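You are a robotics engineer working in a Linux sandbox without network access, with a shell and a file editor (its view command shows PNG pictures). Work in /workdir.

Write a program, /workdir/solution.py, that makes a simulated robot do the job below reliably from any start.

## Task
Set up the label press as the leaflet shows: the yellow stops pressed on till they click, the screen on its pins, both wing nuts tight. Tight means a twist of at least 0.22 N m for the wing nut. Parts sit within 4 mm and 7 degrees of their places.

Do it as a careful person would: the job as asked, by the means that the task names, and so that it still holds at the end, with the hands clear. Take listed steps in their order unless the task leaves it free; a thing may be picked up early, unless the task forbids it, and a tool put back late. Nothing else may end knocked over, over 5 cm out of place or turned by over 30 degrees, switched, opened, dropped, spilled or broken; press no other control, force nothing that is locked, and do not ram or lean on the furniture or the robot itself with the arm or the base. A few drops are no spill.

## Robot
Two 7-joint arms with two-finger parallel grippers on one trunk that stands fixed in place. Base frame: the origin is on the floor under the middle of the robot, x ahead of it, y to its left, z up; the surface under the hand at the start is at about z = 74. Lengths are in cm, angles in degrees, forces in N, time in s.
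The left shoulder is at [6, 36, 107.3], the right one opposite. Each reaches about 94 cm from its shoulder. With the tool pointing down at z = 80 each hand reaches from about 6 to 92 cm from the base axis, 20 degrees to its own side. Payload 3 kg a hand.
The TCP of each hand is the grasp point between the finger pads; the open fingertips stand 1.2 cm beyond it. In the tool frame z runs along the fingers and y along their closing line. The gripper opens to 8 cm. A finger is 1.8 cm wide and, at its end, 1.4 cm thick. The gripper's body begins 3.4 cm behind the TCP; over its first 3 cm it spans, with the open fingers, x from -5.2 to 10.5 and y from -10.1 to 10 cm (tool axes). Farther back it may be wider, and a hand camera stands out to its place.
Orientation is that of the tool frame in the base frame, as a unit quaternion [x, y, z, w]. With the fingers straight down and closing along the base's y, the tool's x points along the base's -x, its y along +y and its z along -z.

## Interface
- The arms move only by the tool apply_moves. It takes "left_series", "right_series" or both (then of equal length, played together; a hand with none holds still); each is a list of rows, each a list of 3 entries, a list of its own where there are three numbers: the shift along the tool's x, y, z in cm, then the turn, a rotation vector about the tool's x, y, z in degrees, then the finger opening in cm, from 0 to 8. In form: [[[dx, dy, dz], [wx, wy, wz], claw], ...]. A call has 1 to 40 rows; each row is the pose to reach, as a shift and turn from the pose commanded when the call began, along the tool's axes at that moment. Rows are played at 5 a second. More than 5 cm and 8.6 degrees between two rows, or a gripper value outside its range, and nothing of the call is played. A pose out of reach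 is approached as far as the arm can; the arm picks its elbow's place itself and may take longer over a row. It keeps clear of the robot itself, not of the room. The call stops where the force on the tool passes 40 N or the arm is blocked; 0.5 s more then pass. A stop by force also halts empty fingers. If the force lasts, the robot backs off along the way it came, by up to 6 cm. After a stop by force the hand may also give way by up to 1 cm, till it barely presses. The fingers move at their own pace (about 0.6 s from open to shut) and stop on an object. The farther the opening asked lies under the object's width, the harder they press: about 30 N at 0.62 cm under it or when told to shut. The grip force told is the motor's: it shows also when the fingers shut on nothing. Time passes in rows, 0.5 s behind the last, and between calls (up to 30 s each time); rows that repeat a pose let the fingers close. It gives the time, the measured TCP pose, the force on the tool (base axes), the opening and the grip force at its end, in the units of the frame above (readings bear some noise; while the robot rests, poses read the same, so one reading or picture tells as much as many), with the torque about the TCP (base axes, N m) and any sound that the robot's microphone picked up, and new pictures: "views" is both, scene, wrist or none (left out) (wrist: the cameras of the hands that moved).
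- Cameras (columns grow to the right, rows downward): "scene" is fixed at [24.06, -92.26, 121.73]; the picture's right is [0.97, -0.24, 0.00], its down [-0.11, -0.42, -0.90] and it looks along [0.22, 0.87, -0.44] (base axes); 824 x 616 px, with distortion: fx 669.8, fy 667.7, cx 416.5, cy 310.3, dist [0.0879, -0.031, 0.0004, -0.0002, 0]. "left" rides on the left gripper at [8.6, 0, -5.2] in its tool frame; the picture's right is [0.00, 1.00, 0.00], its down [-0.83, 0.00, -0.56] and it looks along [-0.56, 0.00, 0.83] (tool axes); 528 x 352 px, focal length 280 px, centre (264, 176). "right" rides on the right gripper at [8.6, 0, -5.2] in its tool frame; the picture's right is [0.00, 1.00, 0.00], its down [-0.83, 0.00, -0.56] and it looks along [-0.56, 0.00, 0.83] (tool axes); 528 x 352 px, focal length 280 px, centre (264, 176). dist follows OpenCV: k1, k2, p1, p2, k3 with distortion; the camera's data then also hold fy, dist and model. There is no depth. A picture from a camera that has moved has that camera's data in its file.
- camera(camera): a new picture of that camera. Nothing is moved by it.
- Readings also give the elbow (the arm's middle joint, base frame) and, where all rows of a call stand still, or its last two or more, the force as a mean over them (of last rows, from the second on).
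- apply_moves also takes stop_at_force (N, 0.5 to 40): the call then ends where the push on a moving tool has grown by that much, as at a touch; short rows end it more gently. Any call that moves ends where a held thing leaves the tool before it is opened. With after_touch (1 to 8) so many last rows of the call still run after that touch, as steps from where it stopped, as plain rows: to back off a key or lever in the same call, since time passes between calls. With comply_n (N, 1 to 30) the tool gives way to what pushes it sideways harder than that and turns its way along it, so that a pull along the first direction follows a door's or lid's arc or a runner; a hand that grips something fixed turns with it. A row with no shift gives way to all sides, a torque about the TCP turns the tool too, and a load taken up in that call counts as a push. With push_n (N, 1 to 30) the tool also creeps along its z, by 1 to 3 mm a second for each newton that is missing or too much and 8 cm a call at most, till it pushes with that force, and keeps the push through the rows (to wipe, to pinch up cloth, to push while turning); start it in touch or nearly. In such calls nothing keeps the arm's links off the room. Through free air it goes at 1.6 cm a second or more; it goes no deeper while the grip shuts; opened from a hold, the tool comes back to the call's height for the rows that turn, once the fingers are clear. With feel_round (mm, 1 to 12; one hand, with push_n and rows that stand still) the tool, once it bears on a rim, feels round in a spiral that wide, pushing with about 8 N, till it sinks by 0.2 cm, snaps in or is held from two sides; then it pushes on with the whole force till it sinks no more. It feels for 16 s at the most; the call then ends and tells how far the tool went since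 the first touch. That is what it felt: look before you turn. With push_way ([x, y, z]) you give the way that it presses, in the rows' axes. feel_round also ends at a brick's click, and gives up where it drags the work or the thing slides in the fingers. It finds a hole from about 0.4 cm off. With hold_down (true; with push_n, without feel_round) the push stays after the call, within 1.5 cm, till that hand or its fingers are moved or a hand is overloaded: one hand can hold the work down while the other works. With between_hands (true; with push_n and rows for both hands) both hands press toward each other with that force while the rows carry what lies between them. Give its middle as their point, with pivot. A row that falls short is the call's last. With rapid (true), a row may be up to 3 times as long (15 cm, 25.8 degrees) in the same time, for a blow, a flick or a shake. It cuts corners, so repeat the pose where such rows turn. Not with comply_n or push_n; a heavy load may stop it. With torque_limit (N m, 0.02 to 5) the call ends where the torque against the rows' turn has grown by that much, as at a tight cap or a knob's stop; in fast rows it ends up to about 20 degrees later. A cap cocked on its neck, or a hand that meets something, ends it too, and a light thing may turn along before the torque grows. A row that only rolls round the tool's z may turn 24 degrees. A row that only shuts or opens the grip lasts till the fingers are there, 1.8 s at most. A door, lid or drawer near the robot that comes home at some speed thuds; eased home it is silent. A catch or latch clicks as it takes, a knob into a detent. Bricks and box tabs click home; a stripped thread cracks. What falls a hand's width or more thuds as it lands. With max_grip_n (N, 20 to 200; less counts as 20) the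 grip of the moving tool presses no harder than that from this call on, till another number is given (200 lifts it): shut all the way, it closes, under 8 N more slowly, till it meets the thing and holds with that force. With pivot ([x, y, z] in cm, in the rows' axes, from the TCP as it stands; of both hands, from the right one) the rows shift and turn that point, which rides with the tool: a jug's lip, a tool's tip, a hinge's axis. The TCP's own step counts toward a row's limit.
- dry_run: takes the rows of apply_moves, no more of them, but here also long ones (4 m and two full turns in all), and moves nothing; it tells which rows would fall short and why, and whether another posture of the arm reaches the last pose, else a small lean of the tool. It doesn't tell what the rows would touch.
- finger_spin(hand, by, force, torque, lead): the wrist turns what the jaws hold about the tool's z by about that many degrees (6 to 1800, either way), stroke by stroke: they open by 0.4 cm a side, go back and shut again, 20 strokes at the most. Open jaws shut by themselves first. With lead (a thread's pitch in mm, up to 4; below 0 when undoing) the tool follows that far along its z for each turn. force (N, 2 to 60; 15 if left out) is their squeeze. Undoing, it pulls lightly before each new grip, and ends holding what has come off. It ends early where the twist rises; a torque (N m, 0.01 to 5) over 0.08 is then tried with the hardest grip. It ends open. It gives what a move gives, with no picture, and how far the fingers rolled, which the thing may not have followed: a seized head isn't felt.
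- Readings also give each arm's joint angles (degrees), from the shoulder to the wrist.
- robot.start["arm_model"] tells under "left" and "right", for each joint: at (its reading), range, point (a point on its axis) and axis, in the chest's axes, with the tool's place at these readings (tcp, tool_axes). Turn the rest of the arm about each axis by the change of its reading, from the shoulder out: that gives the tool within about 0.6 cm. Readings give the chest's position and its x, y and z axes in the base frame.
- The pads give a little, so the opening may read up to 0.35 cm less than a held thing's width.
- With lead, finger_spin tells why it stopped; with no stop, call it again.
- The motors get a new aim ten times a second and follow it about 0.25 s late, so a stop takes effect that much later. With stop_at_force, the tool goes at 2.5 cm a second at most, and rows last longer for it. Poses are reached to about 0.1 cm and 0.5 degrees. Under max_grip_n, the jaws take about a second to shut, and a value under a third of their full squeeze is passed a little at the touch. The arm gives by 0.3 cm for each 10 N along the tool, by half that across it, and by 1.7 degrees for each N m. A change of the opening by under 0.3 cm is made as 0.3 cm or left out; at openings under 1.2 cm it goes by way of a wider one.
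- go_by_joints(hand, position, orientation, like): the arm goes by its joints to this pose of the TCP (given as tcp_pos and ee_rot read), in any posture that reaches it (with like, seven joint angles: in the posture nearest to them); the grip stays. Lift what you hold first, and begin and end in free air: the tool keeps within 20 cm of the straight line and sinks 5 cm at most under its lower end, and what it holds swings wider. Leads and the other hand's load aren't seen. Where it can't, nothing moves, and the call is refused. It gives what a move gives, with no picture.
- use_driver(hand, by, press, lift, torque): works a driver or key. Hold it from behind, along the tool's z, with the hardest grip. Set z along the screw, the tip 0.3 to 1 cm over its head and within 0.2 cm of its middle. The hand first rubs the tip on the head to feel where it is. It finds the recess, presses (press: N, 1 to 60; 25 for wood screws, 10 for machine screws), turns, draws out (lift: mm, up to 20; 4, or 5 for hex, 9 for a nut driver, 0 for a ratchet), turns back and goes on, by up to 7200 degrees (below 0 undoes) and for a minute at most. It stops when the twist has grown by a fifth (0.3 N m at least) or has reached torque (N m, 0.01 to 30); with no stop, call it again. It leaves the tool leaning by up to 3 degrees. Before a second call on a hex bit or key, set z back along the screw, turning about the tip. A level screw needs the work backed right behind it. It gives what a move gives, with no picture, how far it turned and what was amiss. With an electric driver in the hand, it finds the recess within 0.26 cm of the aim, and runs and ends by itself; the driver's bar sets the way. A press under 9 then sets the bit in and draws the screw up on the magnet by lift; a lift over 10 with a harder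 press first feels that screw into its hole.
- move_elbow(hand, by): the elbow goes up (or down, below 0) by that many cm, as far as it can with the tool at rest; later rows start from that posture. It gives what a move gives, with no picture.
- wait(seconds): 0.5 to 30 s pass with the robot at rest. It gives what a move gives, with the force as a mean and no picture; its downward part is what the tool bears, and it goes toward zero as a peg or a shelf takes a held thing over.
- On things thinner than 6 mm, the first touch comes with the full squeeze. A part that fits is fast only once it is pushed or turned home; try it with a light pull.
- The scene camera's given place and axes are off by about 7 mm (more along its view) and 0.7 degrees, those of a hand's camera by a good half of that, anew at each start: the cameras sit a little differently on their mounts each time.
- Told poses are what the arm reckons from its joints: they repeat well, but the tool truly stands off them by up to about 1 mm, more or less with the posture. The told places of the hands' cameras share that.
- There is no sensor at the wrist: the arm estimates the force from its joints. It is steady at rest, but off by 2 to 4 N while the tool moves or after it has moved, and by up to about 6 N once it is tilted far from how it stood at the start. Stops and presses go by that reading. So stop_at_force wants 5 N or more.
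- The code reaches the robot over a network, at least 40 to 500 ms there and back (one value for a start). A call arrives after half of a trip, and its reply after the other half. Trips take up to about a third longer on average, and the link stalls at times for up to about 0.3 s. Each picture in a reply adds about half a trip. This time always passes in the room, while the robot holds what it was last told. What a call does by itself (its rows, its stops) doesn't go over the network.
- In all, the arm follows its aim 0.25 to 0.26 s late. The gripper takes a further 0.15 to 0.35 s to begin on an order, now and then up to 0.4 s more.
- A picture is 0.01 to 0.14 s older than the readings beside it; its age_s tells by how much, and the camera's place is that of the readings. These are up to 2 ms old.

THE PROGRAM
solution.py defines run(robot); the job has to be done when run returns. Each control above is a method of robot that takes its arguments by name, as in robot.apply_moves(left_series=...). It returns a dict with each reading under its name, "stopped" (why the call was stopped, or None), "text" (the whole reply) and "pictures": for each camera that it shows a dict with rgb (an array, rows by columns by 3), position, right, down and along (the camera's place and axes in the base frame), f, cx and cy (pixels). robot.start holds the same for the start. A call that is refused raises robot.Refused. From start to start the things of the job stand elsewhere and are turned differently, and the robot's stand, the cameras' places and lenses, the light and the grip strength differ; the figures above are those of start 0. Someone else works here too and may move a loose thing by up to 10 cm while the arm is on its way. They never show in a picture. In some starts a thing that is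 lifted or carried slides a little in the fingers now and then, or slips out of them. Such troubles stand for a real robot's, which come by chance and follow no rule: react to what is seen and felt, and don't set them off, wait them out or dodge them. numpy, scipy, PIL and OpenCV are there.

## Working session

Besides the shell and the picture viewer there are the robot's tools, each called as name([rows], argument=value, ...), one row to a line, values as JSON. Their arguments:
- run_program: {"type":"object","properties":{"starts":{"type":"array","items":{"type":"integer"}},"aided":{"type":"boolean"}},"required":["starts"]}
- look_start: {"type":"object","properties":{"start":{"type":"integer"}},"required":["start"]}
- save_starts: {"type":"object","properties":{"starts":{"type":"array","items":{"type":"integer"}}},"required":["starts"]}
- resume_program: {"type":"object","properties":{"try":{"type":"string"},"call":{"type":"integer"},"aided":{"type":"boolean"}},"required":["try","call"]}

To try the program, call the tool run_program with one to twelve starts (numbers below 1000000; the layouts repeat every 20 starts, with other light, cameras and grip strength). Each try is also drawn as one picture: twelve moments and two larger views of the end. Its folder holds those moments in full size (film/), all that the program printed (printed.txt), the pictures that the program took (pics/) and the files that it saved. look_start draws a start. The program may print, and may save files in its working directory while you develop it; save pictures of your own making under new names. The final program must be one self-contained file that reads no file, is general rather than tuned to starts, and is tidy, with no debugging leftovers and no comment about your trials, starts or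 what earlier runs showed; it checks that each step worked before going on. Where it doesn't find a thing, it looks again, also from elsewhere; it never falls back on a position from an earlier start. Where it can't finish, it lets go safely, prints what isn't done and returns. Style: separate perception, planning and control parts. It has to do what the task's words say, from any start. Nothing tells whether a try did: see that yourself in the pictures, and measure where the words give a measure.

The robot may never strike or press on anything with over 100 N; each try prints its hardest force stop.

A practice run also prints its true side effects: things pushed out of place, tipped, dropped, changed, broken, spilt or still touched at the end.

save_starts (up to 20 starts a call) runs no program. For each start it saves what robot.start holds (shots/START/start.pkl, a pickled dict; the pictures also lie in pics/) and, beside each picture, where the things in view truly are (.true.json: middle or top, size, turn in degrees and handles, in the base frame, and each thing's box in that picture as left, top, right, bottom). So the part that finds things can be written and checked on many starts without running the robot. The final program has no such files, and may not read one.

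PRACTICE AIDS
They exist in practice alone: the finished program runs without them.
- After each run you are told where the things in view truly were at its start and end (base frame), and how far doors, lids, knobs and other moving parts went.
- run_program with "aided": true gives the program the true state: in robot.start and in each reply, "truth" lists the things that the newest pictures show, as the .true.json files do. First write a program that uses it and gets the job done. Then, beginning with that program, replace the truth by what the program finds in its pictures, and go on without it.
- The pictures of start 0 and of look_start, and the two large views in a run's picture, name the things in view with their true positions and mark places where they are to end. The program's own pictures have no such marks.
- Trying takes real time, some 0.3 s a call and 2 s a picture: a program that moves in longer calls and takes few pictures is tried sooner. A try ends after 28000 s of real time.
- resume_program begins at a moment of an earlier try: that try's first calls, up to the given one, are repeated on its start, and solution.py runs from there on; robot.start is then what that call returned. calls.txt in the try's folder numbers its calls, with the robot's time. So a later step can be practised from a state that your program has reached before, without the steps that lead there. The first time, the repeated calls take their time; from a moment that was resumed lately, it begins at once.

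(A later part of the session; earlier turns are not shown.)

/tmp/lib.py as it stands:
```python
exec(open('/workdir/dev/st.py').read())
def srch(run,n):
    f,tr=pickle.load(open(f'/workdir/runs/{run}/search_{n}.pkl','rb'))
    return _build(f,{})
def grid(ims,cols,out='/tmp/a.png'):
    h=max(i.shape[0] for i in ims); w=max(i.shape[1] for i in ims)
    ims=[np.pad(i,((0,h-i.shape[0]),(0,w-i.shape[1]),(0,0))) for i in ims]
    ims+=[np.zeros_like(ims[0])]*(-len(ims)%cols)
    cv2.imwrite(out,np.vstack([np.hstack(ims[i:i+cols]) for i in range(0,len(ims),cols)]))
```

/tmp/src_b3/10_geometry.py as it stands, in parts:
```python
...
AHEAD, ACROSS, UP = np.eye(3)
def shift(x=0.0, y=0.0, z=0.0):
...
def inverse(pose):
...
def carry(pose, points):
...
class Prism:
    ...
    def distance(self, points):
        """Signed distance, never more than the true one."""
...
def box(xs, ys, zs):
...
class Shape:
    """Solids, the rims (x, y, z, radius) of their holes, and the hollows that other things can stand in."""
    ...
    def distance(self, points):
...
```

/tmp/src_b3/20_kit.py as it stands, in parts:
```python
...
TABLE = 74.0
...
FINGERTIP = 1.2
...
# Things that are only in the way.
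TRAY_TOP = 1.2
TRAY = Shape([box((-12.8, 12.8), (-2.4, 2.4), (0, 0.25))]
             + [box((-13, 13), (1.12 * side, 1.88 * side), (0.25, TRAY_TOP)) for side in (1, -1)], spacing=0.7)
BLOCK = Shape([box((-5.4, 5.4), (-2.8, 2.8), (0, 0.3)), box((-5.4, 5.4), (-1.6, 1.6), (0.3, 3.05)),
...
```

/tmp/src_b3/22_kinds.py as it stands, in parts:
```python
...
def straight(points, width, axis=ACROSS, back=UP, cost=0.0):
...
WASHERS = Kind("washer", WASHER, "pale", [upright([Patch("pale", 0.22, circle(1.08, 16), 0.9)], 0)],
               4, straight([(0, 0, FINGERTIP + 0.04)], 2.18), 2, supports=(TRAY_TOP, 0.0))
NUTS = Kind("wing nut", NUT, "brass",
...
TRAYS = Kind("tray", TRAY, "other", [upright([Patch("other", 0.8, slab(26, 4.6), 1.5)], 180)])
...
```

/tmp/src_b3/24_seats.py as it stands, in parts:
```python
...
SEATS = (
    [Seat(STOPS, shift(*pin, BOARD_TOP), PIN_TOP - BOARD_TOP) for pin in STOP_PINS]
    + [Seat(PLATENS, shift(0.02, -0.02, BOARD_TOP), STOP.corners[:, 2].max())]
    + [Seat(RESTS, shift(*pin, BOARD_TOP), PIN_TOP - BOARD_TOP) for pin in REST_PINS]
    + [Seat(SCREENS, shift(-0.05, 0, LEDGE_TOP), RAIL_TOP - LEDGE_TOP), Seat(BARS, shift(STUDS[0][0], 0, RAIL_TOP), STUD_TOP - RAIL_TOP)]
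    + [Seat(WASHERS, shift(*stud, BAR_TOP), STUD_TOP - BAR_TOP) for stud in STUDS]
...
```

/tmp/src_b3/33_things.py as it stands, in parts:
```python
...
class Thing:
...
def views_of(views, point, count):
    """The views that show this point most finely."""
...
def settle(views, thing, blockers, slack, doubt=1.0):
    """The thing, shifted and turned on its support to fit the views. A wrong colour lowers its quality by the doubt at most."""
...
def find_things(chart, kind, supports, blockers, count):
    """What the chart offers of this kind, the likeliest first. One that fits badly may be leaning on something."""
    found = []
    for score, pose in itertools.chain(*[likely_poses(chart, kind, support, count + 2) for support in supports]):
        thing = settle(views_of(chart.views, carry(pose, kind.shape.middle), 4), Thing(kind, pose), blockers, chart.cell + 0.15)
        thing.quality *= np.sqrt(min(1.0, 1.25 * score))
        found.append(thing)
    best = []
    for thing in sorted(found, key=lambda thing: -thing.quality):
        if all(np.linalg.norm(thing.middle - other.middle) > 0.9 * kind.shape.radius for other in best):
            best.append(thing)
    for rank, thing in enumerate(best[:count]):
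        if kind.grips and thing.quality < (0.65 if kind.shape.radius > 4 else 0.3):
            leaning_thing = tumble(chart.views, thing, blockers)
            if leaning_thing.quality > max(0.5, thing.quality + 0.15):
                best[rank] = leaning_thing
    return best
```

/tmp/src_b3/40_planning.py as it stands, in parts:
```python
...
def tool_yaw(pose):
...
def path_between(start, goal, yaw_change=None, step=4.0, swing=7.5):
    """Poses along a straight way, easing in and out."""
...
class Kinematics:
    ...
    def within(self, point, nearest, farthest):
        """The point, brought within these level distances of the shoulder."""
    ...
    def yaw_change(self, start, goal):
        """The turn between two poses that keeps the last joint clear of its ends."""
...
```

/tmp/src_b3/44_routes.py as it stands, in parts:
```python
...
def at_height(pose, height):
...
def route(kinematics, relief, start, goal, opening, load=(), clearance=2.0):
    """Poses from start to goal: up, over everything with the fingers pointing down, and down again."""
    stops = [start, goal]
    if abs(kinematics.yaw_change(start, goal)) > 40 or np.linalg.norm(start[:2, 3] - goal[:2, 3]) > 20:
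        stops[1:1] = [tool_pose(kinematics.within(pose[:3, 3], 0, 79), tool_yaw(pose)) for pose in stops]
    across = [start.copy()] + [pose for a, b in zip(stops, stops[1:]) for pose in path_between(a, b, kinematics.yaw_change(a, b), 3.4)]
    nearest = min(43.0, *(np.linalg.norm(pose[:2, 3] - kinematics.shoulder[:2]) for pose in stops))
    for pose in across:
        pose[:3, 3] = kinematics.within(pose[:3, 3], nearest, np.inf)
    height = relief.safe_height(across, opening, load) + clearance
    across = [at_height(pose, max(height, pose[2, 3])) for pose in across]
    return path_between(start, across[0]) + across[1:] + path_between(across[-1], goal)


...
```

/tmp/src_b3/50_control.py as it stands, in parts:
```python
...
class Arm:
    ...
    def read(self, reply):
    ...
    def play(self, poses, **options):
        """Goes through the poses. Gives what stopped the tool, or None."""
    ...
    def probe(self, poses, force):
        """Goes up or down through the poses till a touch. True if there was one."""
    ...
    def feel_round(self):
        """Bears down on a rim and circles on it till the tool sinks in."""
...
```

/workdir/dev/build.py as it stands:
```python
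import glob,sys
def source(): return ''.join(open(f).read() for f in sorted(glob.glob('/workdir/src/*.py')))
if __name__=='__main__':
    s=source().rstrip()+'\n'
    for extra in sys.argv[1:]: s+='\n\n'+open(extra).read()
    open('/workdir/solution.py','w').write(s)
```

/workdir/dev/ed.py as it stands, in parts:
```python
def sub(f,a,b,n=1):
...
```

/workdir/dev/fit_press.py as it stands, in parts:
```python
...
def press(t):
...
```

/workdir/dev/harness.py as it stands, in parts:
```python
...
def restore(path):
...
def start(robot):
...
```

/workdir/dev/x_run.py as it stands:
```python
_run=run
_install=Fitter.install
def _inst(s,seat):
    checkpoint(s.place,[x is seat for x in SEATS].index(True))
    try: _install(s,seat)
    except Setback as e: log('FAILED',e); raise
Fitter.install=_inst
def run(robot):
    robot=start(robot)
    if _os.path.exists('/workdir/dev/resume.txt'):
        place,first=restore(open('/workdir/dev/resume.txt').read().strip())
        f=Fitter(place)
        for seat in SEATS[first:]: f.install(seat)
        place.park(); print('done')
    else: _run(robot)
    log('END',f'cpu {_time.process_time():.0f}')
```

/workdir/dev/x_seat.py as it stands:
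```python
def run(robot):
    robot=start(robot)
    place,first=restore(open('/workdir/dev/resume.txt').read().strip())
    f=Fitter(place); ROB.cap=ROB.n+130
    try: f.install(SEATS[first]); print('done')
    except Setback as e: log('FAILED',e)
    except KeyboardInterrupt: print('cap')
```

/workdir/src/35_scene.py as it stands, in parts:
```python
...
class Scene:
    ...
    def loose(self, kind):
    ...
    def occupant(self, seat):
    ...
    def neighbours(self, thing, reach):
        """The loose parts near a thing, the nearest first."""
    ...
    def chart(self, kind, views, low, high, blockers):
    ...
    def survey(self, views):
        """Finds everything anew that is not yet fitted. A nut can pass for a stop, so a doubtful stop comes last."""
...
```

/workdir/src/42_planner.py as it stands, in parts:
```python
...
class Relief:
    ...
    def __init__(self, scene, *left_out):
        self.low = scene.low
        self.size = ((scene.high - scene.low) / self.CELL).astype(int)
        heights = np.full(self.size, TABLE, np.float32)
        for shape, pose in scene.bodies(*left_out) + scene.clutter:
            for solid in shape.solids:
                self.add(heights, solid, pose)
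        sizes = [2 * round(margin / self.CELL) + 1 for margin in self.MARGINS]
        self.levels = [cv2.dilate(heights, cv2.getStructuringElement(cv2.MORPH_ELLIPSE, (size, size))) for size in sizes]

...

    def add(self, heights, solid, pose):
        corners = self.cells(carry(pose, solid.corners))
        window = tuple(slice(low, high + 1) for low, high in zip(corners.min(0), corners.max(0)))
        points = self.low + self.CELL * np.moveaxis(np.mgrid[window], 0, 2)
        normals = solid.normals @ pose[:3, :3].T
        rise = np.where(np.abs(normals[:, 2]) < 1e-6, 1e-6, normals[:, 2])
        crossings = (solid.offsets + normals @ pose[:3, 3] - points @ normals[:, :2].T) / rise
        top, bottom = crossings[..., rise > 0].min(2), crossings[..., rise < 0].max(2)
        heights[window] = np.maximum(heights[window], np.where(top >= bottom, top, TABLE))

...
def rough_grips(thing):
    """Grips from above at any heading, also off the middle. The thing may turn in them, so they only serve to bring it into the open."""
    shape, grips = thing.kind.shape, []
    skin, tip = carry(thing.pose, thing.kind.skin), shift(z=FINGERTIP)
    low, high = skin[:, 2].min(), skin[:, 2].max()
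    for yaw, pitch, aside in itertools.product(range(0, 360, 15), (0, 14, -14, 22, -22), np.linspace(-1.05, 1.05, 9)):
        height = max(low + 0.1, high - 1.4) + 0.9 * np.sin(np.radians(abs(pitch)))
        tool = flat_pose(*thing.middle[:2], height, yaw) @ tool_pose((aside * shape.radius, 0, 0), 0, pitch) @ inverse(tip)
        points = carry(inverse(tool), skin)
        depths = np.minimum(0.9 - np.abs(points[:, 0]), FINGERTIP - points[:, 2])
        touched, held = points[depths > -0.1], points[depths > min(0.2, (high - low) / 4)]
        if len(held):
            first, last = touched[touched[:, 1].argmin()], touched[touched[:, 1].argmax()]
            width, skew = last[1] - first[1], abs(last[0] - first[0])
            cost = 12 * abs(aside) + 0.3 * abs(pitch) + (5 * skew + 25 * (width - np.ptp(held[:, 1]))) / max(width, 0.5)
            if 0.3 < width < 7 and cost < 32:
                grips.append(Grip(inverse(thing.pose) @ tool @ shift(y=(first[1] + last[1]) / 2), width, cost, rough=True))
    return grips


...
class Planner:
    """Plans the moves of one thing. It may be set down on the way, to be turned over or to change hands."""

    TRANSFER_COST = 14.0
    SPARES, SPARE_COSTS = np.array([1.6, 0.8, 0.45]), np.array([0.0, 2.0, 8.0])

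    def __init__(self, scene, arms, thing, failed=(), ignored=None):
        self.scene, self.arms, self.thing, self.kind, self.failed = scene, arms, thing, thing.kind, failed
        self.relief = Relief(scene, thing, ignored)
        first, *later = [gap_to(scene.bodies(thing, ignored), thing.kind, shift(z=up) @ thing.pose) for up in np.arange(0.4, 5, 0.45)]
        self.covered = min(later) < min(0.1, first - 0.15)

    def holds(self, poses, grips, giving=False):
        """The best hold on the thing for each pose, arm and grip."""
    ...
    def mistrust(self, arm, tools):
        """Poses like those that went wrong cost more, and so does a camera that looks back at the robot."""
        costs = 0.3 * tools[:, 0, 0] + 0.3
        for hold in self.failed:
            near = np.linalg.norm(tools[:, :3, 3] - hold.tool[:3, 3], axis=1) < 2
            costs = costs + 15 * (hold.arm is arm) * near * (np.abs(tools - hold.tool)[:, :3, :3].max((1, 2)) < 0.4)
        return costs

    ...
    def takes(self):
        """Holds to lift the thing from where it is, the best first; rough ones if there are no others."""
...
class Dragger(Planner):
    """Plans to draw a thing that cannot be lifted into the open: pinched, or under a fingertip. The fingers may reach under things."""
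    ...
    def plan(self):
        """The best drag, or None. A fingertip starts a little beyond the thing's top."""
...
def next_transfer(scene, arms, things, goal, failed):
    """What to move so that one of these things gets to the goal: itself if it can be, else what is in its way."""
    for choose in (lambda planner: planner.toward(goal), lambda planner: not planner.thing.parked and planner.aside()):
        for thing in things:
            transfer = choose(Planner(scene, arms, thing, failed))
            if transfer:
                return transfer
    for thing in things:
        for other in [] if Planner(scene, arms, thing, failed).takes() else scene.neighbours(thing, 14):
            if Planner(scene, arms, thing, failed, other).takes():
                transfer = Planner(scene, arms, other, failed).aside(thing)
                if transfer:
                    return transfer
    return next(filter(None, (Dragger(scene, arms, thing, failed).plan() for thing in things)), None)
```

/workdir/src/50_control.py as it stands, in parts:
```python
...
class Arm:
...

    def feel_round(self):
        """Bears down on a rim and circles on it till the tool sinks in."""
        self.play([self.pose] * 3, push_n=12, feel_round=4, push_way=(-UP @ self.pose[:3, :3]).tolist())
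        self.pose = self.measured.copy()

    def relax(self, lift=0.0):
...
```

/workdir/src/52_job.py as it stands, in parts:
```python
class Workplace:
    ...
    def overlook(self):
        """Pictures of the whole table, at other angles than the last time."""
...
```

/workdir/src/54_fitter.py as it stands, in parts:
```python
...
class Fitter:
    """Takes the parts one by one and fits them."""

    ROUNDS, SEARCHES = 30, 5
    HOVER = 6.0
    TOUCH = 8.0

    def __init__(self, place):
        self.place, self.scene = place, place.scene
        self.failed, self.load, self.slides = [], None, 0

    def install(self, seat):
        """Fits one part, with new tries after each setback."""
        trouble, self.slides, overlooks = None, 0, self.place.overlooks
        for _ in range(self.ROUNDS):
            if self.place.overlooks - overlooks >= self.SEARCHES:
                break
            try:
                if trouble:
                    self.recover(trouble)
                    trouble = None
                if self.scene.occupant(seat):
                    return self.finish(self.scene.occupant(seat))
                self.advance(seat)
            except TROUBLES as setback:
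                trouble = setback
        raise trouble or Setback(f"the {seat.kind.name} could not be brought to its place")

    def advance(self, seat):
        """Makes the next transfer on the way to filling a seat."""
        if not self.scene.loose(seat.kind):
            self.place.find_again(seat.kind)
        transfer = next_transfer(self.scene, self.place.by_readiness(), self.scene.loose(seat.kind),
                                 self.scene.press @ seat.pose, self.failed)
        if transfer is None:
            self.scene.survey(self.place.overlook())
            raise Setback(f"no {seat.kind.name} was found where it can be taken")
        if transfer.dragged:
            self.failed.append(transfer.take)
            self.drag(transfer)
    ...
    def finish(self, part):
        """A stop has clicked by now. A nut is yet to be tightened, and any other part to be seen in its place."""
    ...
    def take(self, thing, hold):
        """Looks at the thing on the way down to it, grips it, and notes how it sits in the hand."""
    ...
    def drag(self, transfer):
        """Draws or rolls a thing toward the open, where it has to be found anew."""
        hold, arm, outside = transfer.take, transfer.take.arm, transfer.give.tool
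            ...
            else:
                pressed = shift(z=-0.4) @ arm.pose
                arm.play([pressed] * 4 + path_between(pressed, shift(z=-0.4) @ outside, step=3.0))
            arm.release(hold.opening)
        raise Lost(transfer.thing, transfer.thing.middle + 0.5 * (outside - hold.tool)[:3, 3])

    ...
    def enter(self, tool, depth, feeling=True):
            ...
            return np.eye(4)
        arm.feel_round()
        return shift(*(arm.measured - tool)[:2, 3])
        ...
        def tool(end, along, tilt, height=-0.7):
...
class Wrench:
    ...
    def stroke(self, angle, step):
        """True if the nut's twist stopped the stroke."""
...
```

View /tmp/a.png

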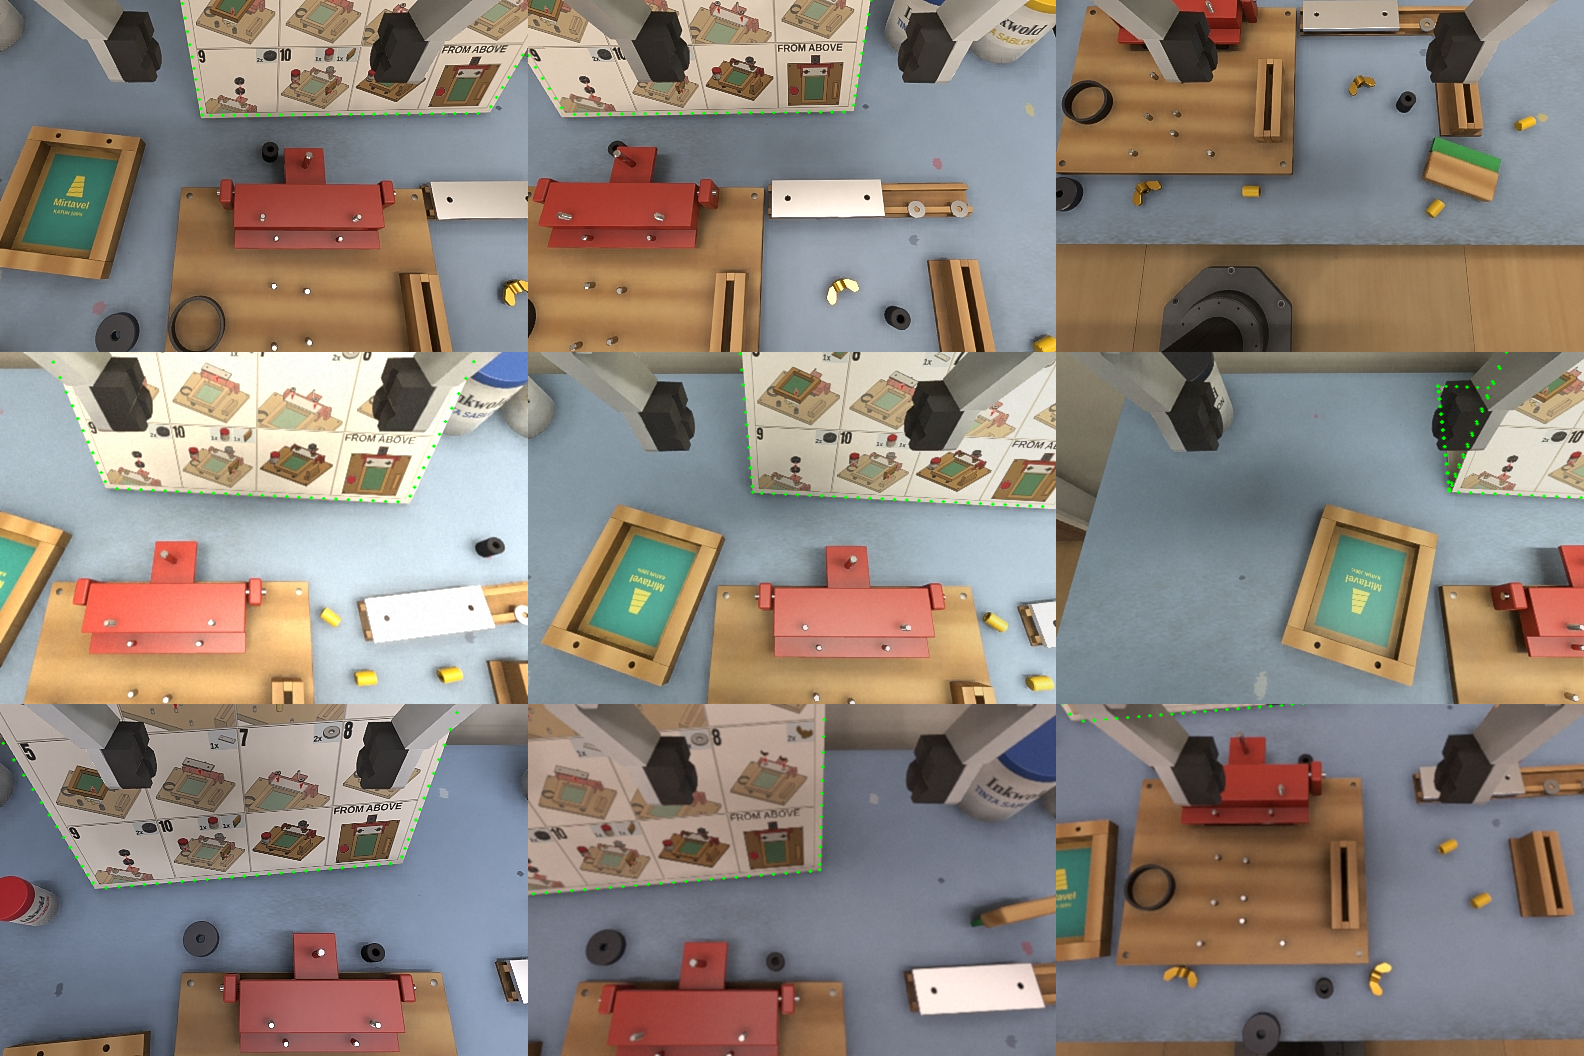

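```bash
cd /workdir; rm -rf /tmp/src_b4; cp -r src /tmp/src_b4; cat > /tmp/e1.py <<'E'
exec(open('/workdir/dev/ed.py').read())
sub('33_things.py',"thing = settle(views_of(chart.views, carry(pose, kind.shape.middle), 4), Thing(kind, pose), blockers, chart.cell + 0.15)",
 "thing = settle(views_of(chart.views, pose[:3, 3], 4), Thing(kind, pose), blockers, chart.cell + 0.15)")
sub('20_kit.py','''TRAY_TOP = 1.2
TRAY = Shape([box((-12.8, 12.8), (-2.4, 2.4), (0, 0.25))]
             + [box((-13, 13), (1.12 * side, 1.88 * side), (0.25, TRAY_TOP)) for side in (1, -1)], spacing=0.7)''',
'''TRAY_FLOOR, TRAY_TOP = 0.4, 1.2
TRAY = Shape([box((-12.8, 12.8), (-2.4, 2.4), (0, TRAY_FLOOR))]
             + [box((-13, 13), (1.12 * side, 1.88 * side), (TRAY_FLOOR, TRAY_TOP)) for side in (1, -1)],
             spacing=0.7, hollows=[box((-14, 14), (-1.35, 1.35), (TRAY_FLOOR, 9))])''')
sub('22_kinds.py','''               4, straight([(0, 0, FINGERTIP + 0.04)], 2.18), 2, supports=(TRAY_TOP, 0.0))''',
'''               4, [grip for aside in (0, 0.35, -0.35, 0.65, -0.65) for grip in straight([(aside, 0, FINGERTIP + 0.04)], 2.18, cost=25 * abs(aside))],
               2, supports=(TRAY_TOP, TRAY_FLOOR, 0.0))''')
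sub('42_planner.py','''                self.add(heights, solid, pose)''','''                self.add(heights, solid, pose, shape.hollows)''')
sub('42_planner.py','''    def add(self, heights, solid, pose):''','''    def add(self, heights, solid, pose, hollows):''')
sub('42_planner.py','''        heights[window] = np.maximum(heights[window], np.where(top >= bottom, top, TABLE))''',
'''        top = np.where(top >= bottom, top, TABLE)
        for hollow in hollows:
            top[hollow.distance(carry(inverse(pose), np.dstack([points, top]))) < 0] = pose[2, 3] + hollow.low
        heights[window] = np.maximum(heights[window], top)''')
sub('42_planner.py','''    for yaw, pitch, aside in itertools.product(range(0, 360, 15), (0, 14, -14, 22, -22), np.linspace(-1.05, 1.05, 9)):''',
'''    pitches = (0, 14, -14, 22, -22) if np.ptp(shape.corners[:, 2]) > 0.5 else (0,)
    for yaw, pitch, aside in itertools.product(range(0, 360, 15), pitches, np.linspace(-1.05, 1.05, 9)):''')
sub('42_planner.py','''        costs = 0.3 * tools[:, 0, 0] + 0.3
        for hold in self.failed:
            near = np.linalg.norm(tools[:, :3, 3] - hold.tool[:3, 3], axis=1) < 2
            costs = costs + 15 * (hold.arm is arm) * near * (np.abs(tools - hold.tool)[:, :3, :3].max((1, 2)) < 0.4)
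        return costs''','''        failures = np.zeros(len(tools), int)
        for hold in self.failed:
            near = np.linalg.norm(tools[:, :3, 3] - hold.tool[:3, 3], axis=1) < 2
            failures += (hold.arm is arm) * near * (np.abs(tools - hold.tool)[:, :3, :3].max((1, 2)) < 0.4)
        return self.MISTRUST.take(failures, mode="clip") + 0.3 * tools[:, 0, 0] + 0.3''')
sub('42_planner.py','''    TRANSFER_COST = 14.0
''','''    TRANSFER_COST = 14.0
    MISTRUST = np.array([0, 15, 45, np.inf])
''')
sub('42_planner.py','''    for thing in things:
        for other in [] if Planner(scene, arms, thing, failed).takes() else scene.neighbours(thing, 14):
            if Planner(scene, arms, thing, failed, other).takes():
                transfer = Planner(scene, arms, other, failed).aside(thing)
                if transfer:
                    return transfer
    return next(filter(None, (Dragger(scene, arms, thing, failed).plan() for thing in things)), None)''',
'''    stuck = [thing for thing in things if not Planner(scene, arms, thing, failed).aside()]
    for thing in stuck:
        for other in scene.neighbours(thing, 14):
            if Planner(scene, arms, thing, failed, other).aside():
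                transfer = Planner(scene, arms, other, failed).aside(thing)
                if transfer:
                    return transfer
    return next(filter(None, (Dragger(scene, arms, thing, failed).plan() for thing in stuck)), None)''')
sub('44_routes.py','''kinematics.within(pose[:3, 3], 0, 79), tool_yaw(pose)) for pose in stops]
    across = [start.copy()] + [pose for a, b in zip(stops, stops[1:]) for pose in path_between(a, b, kinematics.yaw_change(a, b), 3.4)]
    nearest = min(43.0, *(np.linalg.norm(pose[:2, 3] - kinematics.shoulder[:2]) for pose in stops))
    for pose in across:
        pose[:3, 3] = kinematics.within(pose[:3, 3], nearest, np.inf)
''','''kinematics.within(pose[:3, 3], 36, 79), tool_yaw(pose)) for pose in stops]
    across = [start]
    for first, last in zip(stops, stops[1:]):
        nearest = min(43.0, *(np.linalg.norm(pose[:2, 3] - kinematics.shoulder[:2]) for pose in (first, last)))
        for pose in path_between(first, last, kinematics.yaw_change(first, last), 3.4):
            pose[:3, 3] = kinematics.within(pose[:3, 3], nearest, np.inf)
            across.append(pose)
''')
sub('54_fitter.py','''            else:
                pressed = shift(z=-0.4) @ arm.pose
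                arm.play([pressed] * 4 + path_between(pressed, shift(z=-0.4) @ outside, step=3.0))
''','''            elif abs(transfer.thing.pose[2, 2]) < 0.5:
                pressed = shift(z=-0.4) @ arm.pose
                arm.play([pressed] * 4 + path_between(pressed, shift(z=-0.4) @ outside, step=3.0))
            else:
                arm.probe(path_between(arm.pose, shift(z=-0.8) @ arm.pose, step=0.15), self.TOUCH)
                arm.bear_down([arm.pose] * 4 + path_between(arm.pose, at_height(outside, arm.pose[2, 3]), step=0.3), self.TOUCH)
''')
sub('54_fitter.py','''"""Draws or rolls a thing toward the open, where it has to be found anew."""''','''"""Draws a thing toward the open, where it has to be found anew. One that lies on its side is set rolling by a quick stroke."""''')
sub('50_control.py','''    def feel_round(self):
        """Bears down on a rim and circles on it till the tool sinks in."""
        self.play([self.pose] * 3, push_n=12, feel_round=4, push_way=(-UP @ self.pose[:3, :3]).tolist())
        self.pose = self.measured.copy()
''','''    def bear_down(self, poses, force, **options):
        """Goes through the poses, as high or low as a steady downward push asks."""
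        self.play(poses, push_n=force, push_way=(-UP @ self.pose[:3, :3]).tolist(), **options)
        self.pose = self.measured.copy()
''')
sub('54_fitter.py','''        arm.feel_round()''','''        arm.bear_down([arm.pose] * 3, 12, feel_round=4)''')
sub('54_fitter.py','''        trouble, self.slides, overlooks = None, 0, self.place.overlooks
        for _ in range(self.ROUNDS):''','''        trouble, self.failed, self.slides, overlooks = None, [], 0, self.place.overlooks
        for attempt in range(1, self.ROUNDS):''')
sub('54_fitter.py','''                    return self.finish(self.scene.occupant(seat))
''','''                    return self.finish(self.scene.occupant(seat))
                if attempt % self.PATIENCE == 0:
                    self.scene.survey(self.place.overlook())
''')
sub('54_fitter.py','''    ROUNDS, SEARCHES = 30, 5''','''    ROUNDS, SEARCHES, PATIENCE = 36, 7, 9''')
sub('54_fitter.py','''        if transfer is None:
            self.scene.survey''','''        if transfer is None:
            self.failed = []
            self.scene.survey''')
E
python3 /tmp/e1.py && python3 dev/regress.py
```

```text
0 7s []
1 7s []
2 6s []
3 7s []
4 9s []
5 7s []
6 6s []
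7 6s []
8 6s []
9 7s []
10 9s []
11 7s []
12 6s []
13 6s []
14 6s []
15 9s ['squeegee d0.4 q0.60 askew']
16 6s []
17 7s []
18 8s []
19 6s []
```

```bash
cd /workdir; export OMP_NUM_THREADS=1 OPENBLAS_NUM_THREADS=1; (python3 dev/offplan.py 13 0 1 2 3 4 5 6 7 8 > /tmp/op1.txt 2>&1 &) ; python3 dev/offplan.py 9 10 11 12 14 15 16 17 18 19 > /tmp/op2.txt 2>&1; sleep 20; cat /tmp/op1.txt /tmp/op2.txt
```

```text
13 sto:R\15R/R sto:RR\R sto:R/11>8R/R pla:L res:R res:R scr:L bar:R was:R was:R nut:R10R nut:~LLL cou:R cou:R pot:L squ:R/9R\>79 48s
0 sto:L21L\L sto:L22L\L sto:DRAG[17. -1.] pla:L res:L res:L17 scr:R bar:R10>10 was:R was:R nut:R/25>11RR nut:~R9>8R11R cou:R11 cou:R14 pot:R squ:R 44s
1 sto:R/7R\R sto:R/R\R sto:R/12>8R\R pla:L res:L res:R scr:L bar:R was:R was:R nut:R17R nut:R13R cou:L cou:R pot:L squ:R 43s
2 sto:RR/R sto:R/R\R sto:R/12>8R/L pla:L res:L res:R scr:L bar:R was:R was:R nut:R12R nut:R18L9>7R cou:R cou:R pot:L squ:R 63s
3 sto:R\R sto:R/8R sto:R\R8 pla:L/17>8L res:L>8 res:L25 scr:R12 bar:R was:R was:R nut:R20RR nut:LRR cou:L cou:L11 pot:L squ:R 29s
4 sto:R\R sto:RL/L8 sto:~R17>11RL/L8 pla:L res:R/R res:R>12 scr:L bar:R was:R was:R nut:L13L nut:~R\15>9RR cou:L7 cou:R pot:L/R squ:R\R/>80 66s
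5 sto:R/12>8R\R sto:L12L\L sto:R16R\8R pla:L res:L>8 res:R scr:L11 bar:R was:R was:R nut:RRL13 nut:~L/9LL9 cou:L7 cou:R pot:L/L squ:R 57s
6 sto:R/7R sto:LR\L sto:R\L pla:L res:R11 res:R scr:L bar:R was:R was:R nut:RL nut:R/R8R cou:L8 cou:R pot:L squ:R 28s
7 sto:R/10>9R/R sto:RR/R sto:R/23R pla:L res:R8 res:R scr:L bar:R was:R was:R nut:R10L11 nut:R/9RR cou:L10 cou:L15 pot:L/L squ:R 32s
9 sto:RR/R sto:R\R sto:RR/R pla:L res:R res:R20 scr:L bar:R was:R was:R nut:RRR nut:~L7LR cou:R cou:R pot:L squ:R7 22s
10 sto:R/14>8R\R7 sto:R/20>11R/R sto:~RRR/R pla:L res:R17 res:L11 scr:L bar:R was:R was:R nut:L17LR nut:R14R cou:L cou:R pot:L19 squ:R 51s
11 sto:L\15L sto:R\R sto:~R/21>16RR/R pla:L res:R res:R12 scr:R bar:R was:R was:R nut:R9RR nut:RR cou:R cou:R pot:L/R squ:R 22s
12 sto:RR\R sto:RR\R sto:~RRR\R pla:L res:R res:L scr:L bar:R was:R was:R nut:RR nut:R13R cou:L>10 cou:L>8 pot:L squ:R 29s
14 sto:R13R/>13R sto:RR/R sto:R/R pla:L res:R res:R11>10 scr:L bar:R was:R was:R nut:R9R nut:R15R cou:R23 cou:L pot:R squ:R 41s
15 sto:R18>7R\R sto:RR\R sto:L13L\L pla:L res:L res:L scr:L bar:R was:R was:R12 nut:R11R nut:~LR16R cou:L19 cou:L8 pot:L/L squ:R/7R\>79 54s
16 sto:R/9>8R\R sto:RR\R8 sto:R/12R8 pla:L res:R res:R scr:L bar:R10>10 was:R was:R nut:~LLL nut:~R11RR cou:L/9>8R cou:R pot:R squ:R 42s
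17 sto:RR\R sto:LL\L sto:L22>9L\L pla:L8 res:L8 res:R scr:L bar:R was:R was:R nut:R/19>11RR nut:R20R cou:R cou:L20 pot:L squ:R/21>33 59s
18 sto:L18L\L sto:RR\R sto:R\R pla:L17 res:L res:R scr:L bar:R was:R was:R nut:L/25>11LL nut:L10L9 cou:L cou:R14 pot:L20 squ:R/18>33 49s
19 sto:R\R sto:R\R sto:R/R pla:L res:R/R res:R scr:L bar:R was:R was:R nut:R18R nut:~L8L7R cou:R cou:R/14>8R pot:L squ:R 24s
```

```bash
cd /workdir; cat /tmp/op1.txt | tail -1; cat > /tmp/w1.py <<'E'
exec(open('/workdir/dev/lib.py').read())
place,step=restore('/workdir/runs/038_start53/state_550.pkl')
sc=place.scene; w=sc.loose(WASHERS)[0]; tray=sc.loose(TRAYS)[0]
print(carry(inverse(tray.pose),w.middle),w.askew,w.pose[2,:3])
for y,z in ((0,0.4),(0.1,0.4),(-.1,.4),(3.0,0),(3.3,0),(3.5,0),(-3.5,0),(3.8,0)):
    w.pose=tray.pose@shift(carry(inverse(tray.pose),w.middle)[0],y,z); w.askew=False
    t=next_transfer(sc,place.arms,[w],sc.press@SEATS[step].pose,[])
    print(y,z,t and (t.final,t.dragged,t.take.grip and t.take.grip.rough,carry(inverse(tray.pose),t.take.tool[:3,3]),round(t.take.cost),t.take.opening))
E
python3 /tmp/w1.py; echo /workdir/runs/038_start53/state_550.pkl > dev/resume.txt; python3 dev/build.py dev/harness.py dev/x_seat.py; grep -n "^55[0-2]\b" runs/038_start53/calls.txt | head
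```

```text
7 sto:R/10>9R/R sto:RR/R sto:R/23R pla:L res:R8 res:R scr:L bar:R was:R was:R nut:R10L11 nut:R/9RR cou:L10 cou:L15 pot:L/L squ:R 32s
[-0.93 -0.7   1.06] True [-0.45 -0.    0.89]
0 0.4 (True, False, False, array([-0.93,  0.  ,  1.64]), 12, np.float64(3.7800000000000002))
0.1 0.4 (True, False, False, array([-0.93,  0.1 ,  1.64]), 12, np.float64(3.7800000000000002))
-0.1 0.4 (True, False, False, array([-0.93, -0.1 ,  1.64]), 12, np.float64(3.7800000000000002))
3.0 0 (True, False, False, array([-0.93,  3.65,  1.24]), 28, np.float64(3.7800000000000002))
3.3 0 (True, False, False, array([-0.93,  3.65,  1.24]), 21, np.float64(3.7800000000000002))
3.5 0 (True, False, False, array([-0.93,  3.5 ,  1.24]), 12, np.float64(3.7800000000000002))
-3.5 0 (True, False, False, array([-0.93, -3.5 ,  1.24]), 12, np.float64(3.7800000000000002))
3.8 0 (True, False, False, array([-0.93,  3.8 ,  1.24]), 4, np.float64(3.7800000000000002))
550:550 1678.5 s camera
551:551 1685.0 s apply_moves
552:552 1685.3 s camera
```

resume_program(try="038_start53", call=550)

```text
start 53: the program ran to its end; ended at 1752 s after 33 calls; force stops 0; side effects: none; picture: runs/039_start53/film.png
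truly, at the start (base frame, cm): white platen middle [66.3, 36.0, 75.0], turned 91.0 degrees; rubber screen rest middle [71.8, -8.9, 75.1], turned 178.0 degrees; rubber screen rest middle [51.7, -43.9, 75.1], turned 24.0 degrees; printing screen middle [65.4, 16.9, 75.0], turned -96.0 degrees; clamp bar middle [65.3, -36.5, 75.5], turned -89.0 degrees; thick washer middle [64.0, -47.8, 75.3], turned -89.0 degrees; counterweight middle [38.8, 1.3, 74.6], turned -66.0 degrees; thick washer middle [64.1, -53.2, 75.3], turned -89.0 degrees; counterweight middle [49.8, 8.1, 74.6], turned -142.0 degrees; squeegee middle [42.3, -50.8, 74.9], turned -36.0 degrees; ink pot middle [45.5, 21.4, 76.8], turned -107.0 degrees; yellow lay stop middle [37.1, -46.9, 74.7], turned -135.0 degrees; yellow lay stop middle [48.8, -60.4, 74.7], turned -157.0 degrees; yellow lay stop middle [39.3, -23.2, 74.7], turned 180.0 degrees; wing nut middle [39.2, -9.5, 74.7], turned -48.0 degrees; wing nut middle [54.6, -37.9, 74.7], turned -63.0 degrees
truly, at the end (base frame, cm): white platen middle [52.0, -13.0, 76.5], turned 91.0 degrees; rubber screen rest middle [44.1, -18.0, 76.6], turned 162.0 degrees; rubber screen rest middle [44.0, -8.0, 76.6], turned 25.0 degrees; printing screen middle [52.0, -12.9, 78.8], turned -90.0 degrees; clamp bar middle [62.0, -12.9, 80.1], turned 90.0 degrees; thick washer middle [62.0, -8.0, 80.5], turned 1.0 degrees; counterweight middle [38.8, 1.3, 74.6], turned -66.0 degrees; thick washer middle [62.0, -18.0, 80.5], turned -61.0 degrees; counterweight middle [49.8, 8.1, 74.6], turned -142.0 degrees; squeegee middle [42.3, -50.8, 74.9], turned -36.0 degrees; ink pot middle [45.5, 21.4, 76.8], turned -107.0 degrees; wing nut middle [39.2, -9.5, 74.7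], turned -48.0 degrees; wing nut middle [54.6, -37.9, 74.7], turned -63.0 degrees; hinged press rail middle [63.6, -13.0, 78.5], turned to -0.0 degrees (shut 0.0, open 35.0); label press leaflet middle [87.7, -19.7, 87.3], turned -88.0 degrees; ribbed rest middle [65.4, -42.2, 74.6], turned -90.0 degrees
truly, parts that move: hinged press rail turns from 0 (shut) to 35 (open) degrees: -0 at the start, -0 to -0 on the way, -0 at the end
done
```

```bash
cd /workdir; cat runs/039_start53/dev.txt | cut -c1-190
```

```text
[550] next_transfer washer   right [ 65.4 -40.9  76.1] yaw -0 pitch 27 c4 -> [42.  11.  75.3] yaw 30 pitch 0 c0 
[552] recheck washer q 0.60 cert 0.0 [ 65.17 -41.11  75.06] None
[556] lower 8.0 short 0.36 miss [ 0.05 -0.02] F [-0.6 -0.7  1.2]
[558] set_opening 0.0 gap 0.0 grip 18.1
[561] take SETBACK the washer is not where it was
[561] advance SETBACK the washer is not where it was
[565] look_near washer [ 65.22 -41.12  74.9 ] True [array([ 65.37, -41.  ,  74.51])]
[565] next_transfer washer   right [ 65.4 -41.   75.6] yaw 0 pitch 0 c12 -> [ 62.  -18.   81.6] yaw -0 pitch 0 c0 FINAL
[567] recheck washer q 0.87 cert 0.0 [ 65.45 -41.12  74.51] None
[570] lower 8.0 short 0.33 miss [ 0.06 -0.06] F [-1.2 -1.2  5.5]
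[572] set_opening 0.0 gap 2.09 grip 23.5
[573] take in hand off nominal [ 0.01  0.   -0.09]
[579] lower 8.0 short 0.11 miss [-0.01  0.04] F [ 1.6 -0.7  1.6]
[583] confirm True  [(0.82, array([0.01, 0.03]))]
```

```bash
cd /workdir; rm -f dev/resume.txt; python3 dev/build.py dev/harness.py dev/x_run.py; cat dev/ev.sh
```

```text
#!/bin/bash
# notable events of a run
for f in runs/$1*/dev.txt; do echo "## $f"; grep -E "DROPPED|DRAG|search |FELT|SETBACK|MISSED|SLID|VETO|FELL|FAILED|look_near|overlook|NONE|ROUGH| ! " $f | grep -v "recover SETBACK\|None snap\|torque grew\|as much as was\|advance SETBACK" | cut -c1-${2:-170} | head -${3:-30}; done
```

run_program(starts=[31,32,34,39])

```text
start 31: the program ran to its end; ended at 1656 s after 700 calls; force stops 0; side effects: none; picture: runs/040_start31/film.png
truly, at the start (base frame, cm): white platen middle [53.3, 45.4, 75.0], turned 55.0 degrees; rubber screen rest middle [70.3, -32.3, 75.1], turned -152.0 degrees; rubber screen rest middle [45.0, -33.8, 75.1], turned -49.0 degrees; printing screen middle [57.8, 19.6, 75.0], turned 43.0 degrees; clamp bar middle [62.8, -34.2, 75.5], turned -90.0 degrees; thick washer middle [61.2, -45.4, 75.3], turned -90.0 degrees; counterweight middle [38.3, 14.2, 74.6], turned -39.0 degrees; thick washer middle [61.2, -50.8, 75.3], turned -90.0 degrees; counterweight middle [37.5, 3.3, 74.6], turned -33.0 degrees; squeegee middle [50.9, -55.0, 77.0], turned 110.0 degrees; ink pot middle [36.5, 30.0, 76.8], turned -13.0 degrees; yellow lay stop middle [73.2, -37.0, 74.7], turned -16.0 degrees; yellow lay stop middle [43.6, -24.5, 74.7], turned 103.0 degrees; yellow lay stop middle [36.4, -4.0, 74.7], turned 161.0 degrees; wing nut middle [51.2, -27.0, 74.7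], turned 141.0 degrees; wing nut middle [70.7, -55.1, 74.7], turned 35.0 degrees
truly, at the end (base frame, cm): rubber screen rest middle [44.0, -13.0, 76.6], turned -151.0 degrees; rubber screen rest middle [44.0, -2.9, 76.6], turned -48.0 degrees; printing screen middle [52.0, -7.9, 78.8], turned -91.0 degrees; clamp bar middle [62.0, -8.1, 80.1], turned -91.0 degrees; thick washer middle [62.0, -13.0, 80.5], turned -89.0 degrees; thick washer middle [62.0, -3.0, 80.5], turned 16.0 degrees; squeegee middle [50.9, -20.4, 78.9], turned 90.0 degrees; ink pot middle [51.1, 4.2, 78.3], turned 65.0 degrees; wing nut middle [62.0, -3.0, 81.7], turned -154.0 degrees; wing nut middle [62.0, -13.0, 81.7], turned 5.0 degrees; slotted block middle [52.5, -46.5, 75.5], turned -90.0 degrees; ribbed rest middle [62.8, -40.0, 74.6], turned -90.0 degrees
The press is set up.

start 32: the program ran to its end; ended at 1780 s after 660 calls; force stops 0; side effects: none; picture: runs/040_start32/film.png
truly, at the start (base frame, cm): white platen middle [67.2, 46.4, 75.0], turned 125.0 degrees; rubber screen rest middle [70.1, -21.7, 75.1], turned -30.0 degrees; rubber screen rest middle [49.9, -6.8, 75.1], turned -50.0 degrees; printing screen middle [68.8, 28.7, 75.0], turned -69.0 degrees; clamp bar middle [84.3, -25.4, 75.5], turned -95.0 degrees; thick washer middle [81.9, -36.4, 75.3], turned -95.0 degrees; counterweight middle [52.6, 33.9, 74.6], turned -139.0 degrees; thick washer middle [81.5, -41.8, 75.3], turned -95.0 degrees; counterweight middle [48.3, 15.7, 74.6], turned 116.0 degrees; squeegee middle [50.8, -39.0, 77.0], turned -114.0 degrees; ink pot middle [55.3, 52.3, 76.8], turned -10.0 degrees; yellow lay stop middle [80.4, -14.2, 74.7], turned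 156.0 degrees; yellow lay stop middle [50.0, 0.3, 74.7], turned -135.0 degrees; yellow lay stop middle [59.0, -17.1, 74.7], turned 121.0 degrees; wing nut middle [58.9, -23.0, 74.7], turned 1.0 degrees; wing nut middle [49.6, -27.3, 74.7], turned 10.0 degrees
truly, at the end (base frame, cm): rubber screen rest middle [54.0, 7.1, 76.6], turned -32.0 degrees; rubber screen rest middle [54.1, -3.0, 76.6], turned -49.0 degrees; printing screen middle [62.0, 2.1, 78.8], turned -90.0 degrees; clamp bar middle [71.9, 2.1, 80.1], turned -90.0 degrees; thick washer middle [72.0, 7.1, 80.5], turned -179.0 degrees; squeegee middle [61.0, -10.5, 78.9], turned -90.0 degrees; ink pot middle [61.1, 14.1, 78.3], turned -86.0 degrees; wing nut middle [72.0, 7.0, 81.7], turned -162.0 degrees; slotted block middle [62.5, -36.5, 75.5], turned -90.0 degrees; felt pad middle [55.5, -89.0, 74.4], turned -90.0 degrees
The press is set up.

start 34: the program ran to its end; ended at 1389 s after 609 calls; force stops 0; side effects: none; picture: runs/040_start34/film.png
truly, at the start (base frame, cm): white platen middle [68.3, 32.6, 75.0], turned -176.0 degrees; rubber screen rest middle [71.0, -34.4, 75.1], turned 149.0 degrees; rubber screen rest middle [70.4, -17.0, 75.1], turned -162.0 degrees; printing screen middle [70.7, 15.0, 75.0], turned -103.0 degrees; clamp bar middle [63.4, -37.1, 75.5], turned -94.0 degrees; thick washer middle [61.0, -48.1, 75.3], turned -94.0 degrees; counterweight middle [40.3, 25.6, 74.6], turned 149.0 degrees; thick washer middle [60.6, -53.5, 75.3], turned -94.0 degrees; counterweight middle [58.1, 33.7, 74.6], turned 118.0 degrees; squeegee middle [45.2, -62.4, 77.0], turned -122.0 degrees; ink pot middle [47.7, 14.1, 76.8], turned 37.0 degrees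; yellow lay stop middle [35.3, -41.3, 74.7], turned 133.0 degrees; yellow lay stop middle [40.6, -53.9, 74.7], turned 149.0 degrees; yellow lay stop middle [77.1, -44.6, 74.7], turned 137.0 degrees; wing nut middle [47.6, -44.4, 74.7], turned 22.0 degrees; wing nut middle [59.3, -59.0, 74.7], turned -174.0 degrees
truly, at the end (base frame, cm): rubber screen rest middle [44.0, -8.0, 76.6], turned 149.0 degrees; rubber screen rest middle [44.0, -17.9, 76.6], turned -102.0 degrees; printing screen middle [52.0, -13.0, 78.8], turned -90.0 degrees; clamp bar middle [62.0, -13.1, 80.1], turned -90.0 degrees; thick washer middle [62.0, -7.9, 80.5], turned -90.0 degrees; counterweight middle [68.6, -13.0, 80.4], turned 148.0 degrees; thick washer middle [62.0, -18.0, 80.5], turned -90.0 degrees; counterweight middle [68.6, -13.0, 79.2], turned 118.0 degrees; squeegee middle [51.1, -25.4, 78.9], turned 90.0 degrees; ink pot middle [50.8, -1.1, 78.3], turned 112.0 degrees; wing nut middle [62.0, -18.0, 81.7], turned -11.0 degrees; wing nut middle [62.0, -8.0, 81.7], turned 36.0 degrees; slotted block middle [52.5, -51.5, 75.5], turned -90.0 degrees; ribbed rest middle [62.9, -42.6, 74.6], turned -94.0 degrees
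The press is set up.

start 39: the program ran to its end; ended at 1459 s after 668 calls; force stops 0; side effects: none; picture: runs/040_start39/film.png
truly, at the start (base frame, cm): white platen middle [60.0, 36.8, 75.0], turned 146.0 degrees; rubber screen rest middle [52.2, -34.5, 75.1], turned 159.0 degrees; rubber screen rest middle [37.0, -49.0, 75.1], turned 32.0 degrees; printing screen middle [63.9, 18.4, 75.0], turned -87.0 degrees; clamp bar middle [75.6, -39.8, 75.5], turned -104.0 degrees; thick washer middle [71.4, -50.2, 75.3], turned -104.0 degrees; counterweight middle [69.2, -2.0, 74.6], turned -70.0 degrees; thick washer middle [70.0, -55.5, 75.3], turned -104.0 degrees; counterweight middle [43.4, 5.7, 74.6], turned 54.0 degrees; squeegee middle [61.4, -63.3, 77.0], turned 118.0 degrees; ink pot middle [49.8, 31.7, 76.8], turned 172.0 degrees; yellow lay stop middle [58.7, -32.8, 74.7], turned -6.0 degrees; yellow lay stop middle [43.0, -63.6, 74.7], turned 32.0 degrees; yellow lay stop middle [36.7, -24.6, 74.7], turned -150.0 degrees; wing nut middle [47.0, -42.8, 74.7], turned -65.0 degrees; wing nut middle [39.8, -18.4, 74.7], turned -137.0 degrees
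truly, at the end (base frame, cm): white platen middle [52.1, -13.0, 76.5], turned -90.0 degrees; rubber screen rest middle [44.0, -18.0, 76.6], turned 159.0 degrees; rubber screen rest middle [44.0, -8.0, 76.6], turned 34.0 degrees; printing screen middle [52.0, -13.0, 78.8], turned -90.0 degrees; clamp bar middle [62.0, -13.1, 80.1], turned -90.0 degrees; thick washer middle [61.9, -8.0, 80.5], turned -179.0 degrees; counterweight middle [68.7, -13.0, 79.2], turned -71.0 degrees; thick washer middle [62.0, -17.9, 80.5], turned 179.0 degrees; counterweight middle [68.5, -13.0, 80.4], turned -36.0 degrees; squeegee middle [50.9, -25.5, 78.9], turned 90.0 degrees; ink pot middle [50.9, -1.1, 78.3], turned 57.0 degrees; yellow lay stop middle [55.0, -9.3, 76.6], turned -77.0 degrees; yellow lay stop middle [49.0, -9.3, 76.6], turned -142.0 degrees; wing nut middle [62.0, -8.0, 81.7], turned 18.0 degrees; wing nut middle [62.0, -18.0, 81.7], turned -172.0 degrees; slotted block middle [52.5, -51.5, 75.5], turned -90.0 degrees
truly, parts that move: hinged press rail turns from 0 (shut) to 35 (open) degrees: -0 at the start, -0 to -0 on the way, -0 at the end
The press is set up.
```

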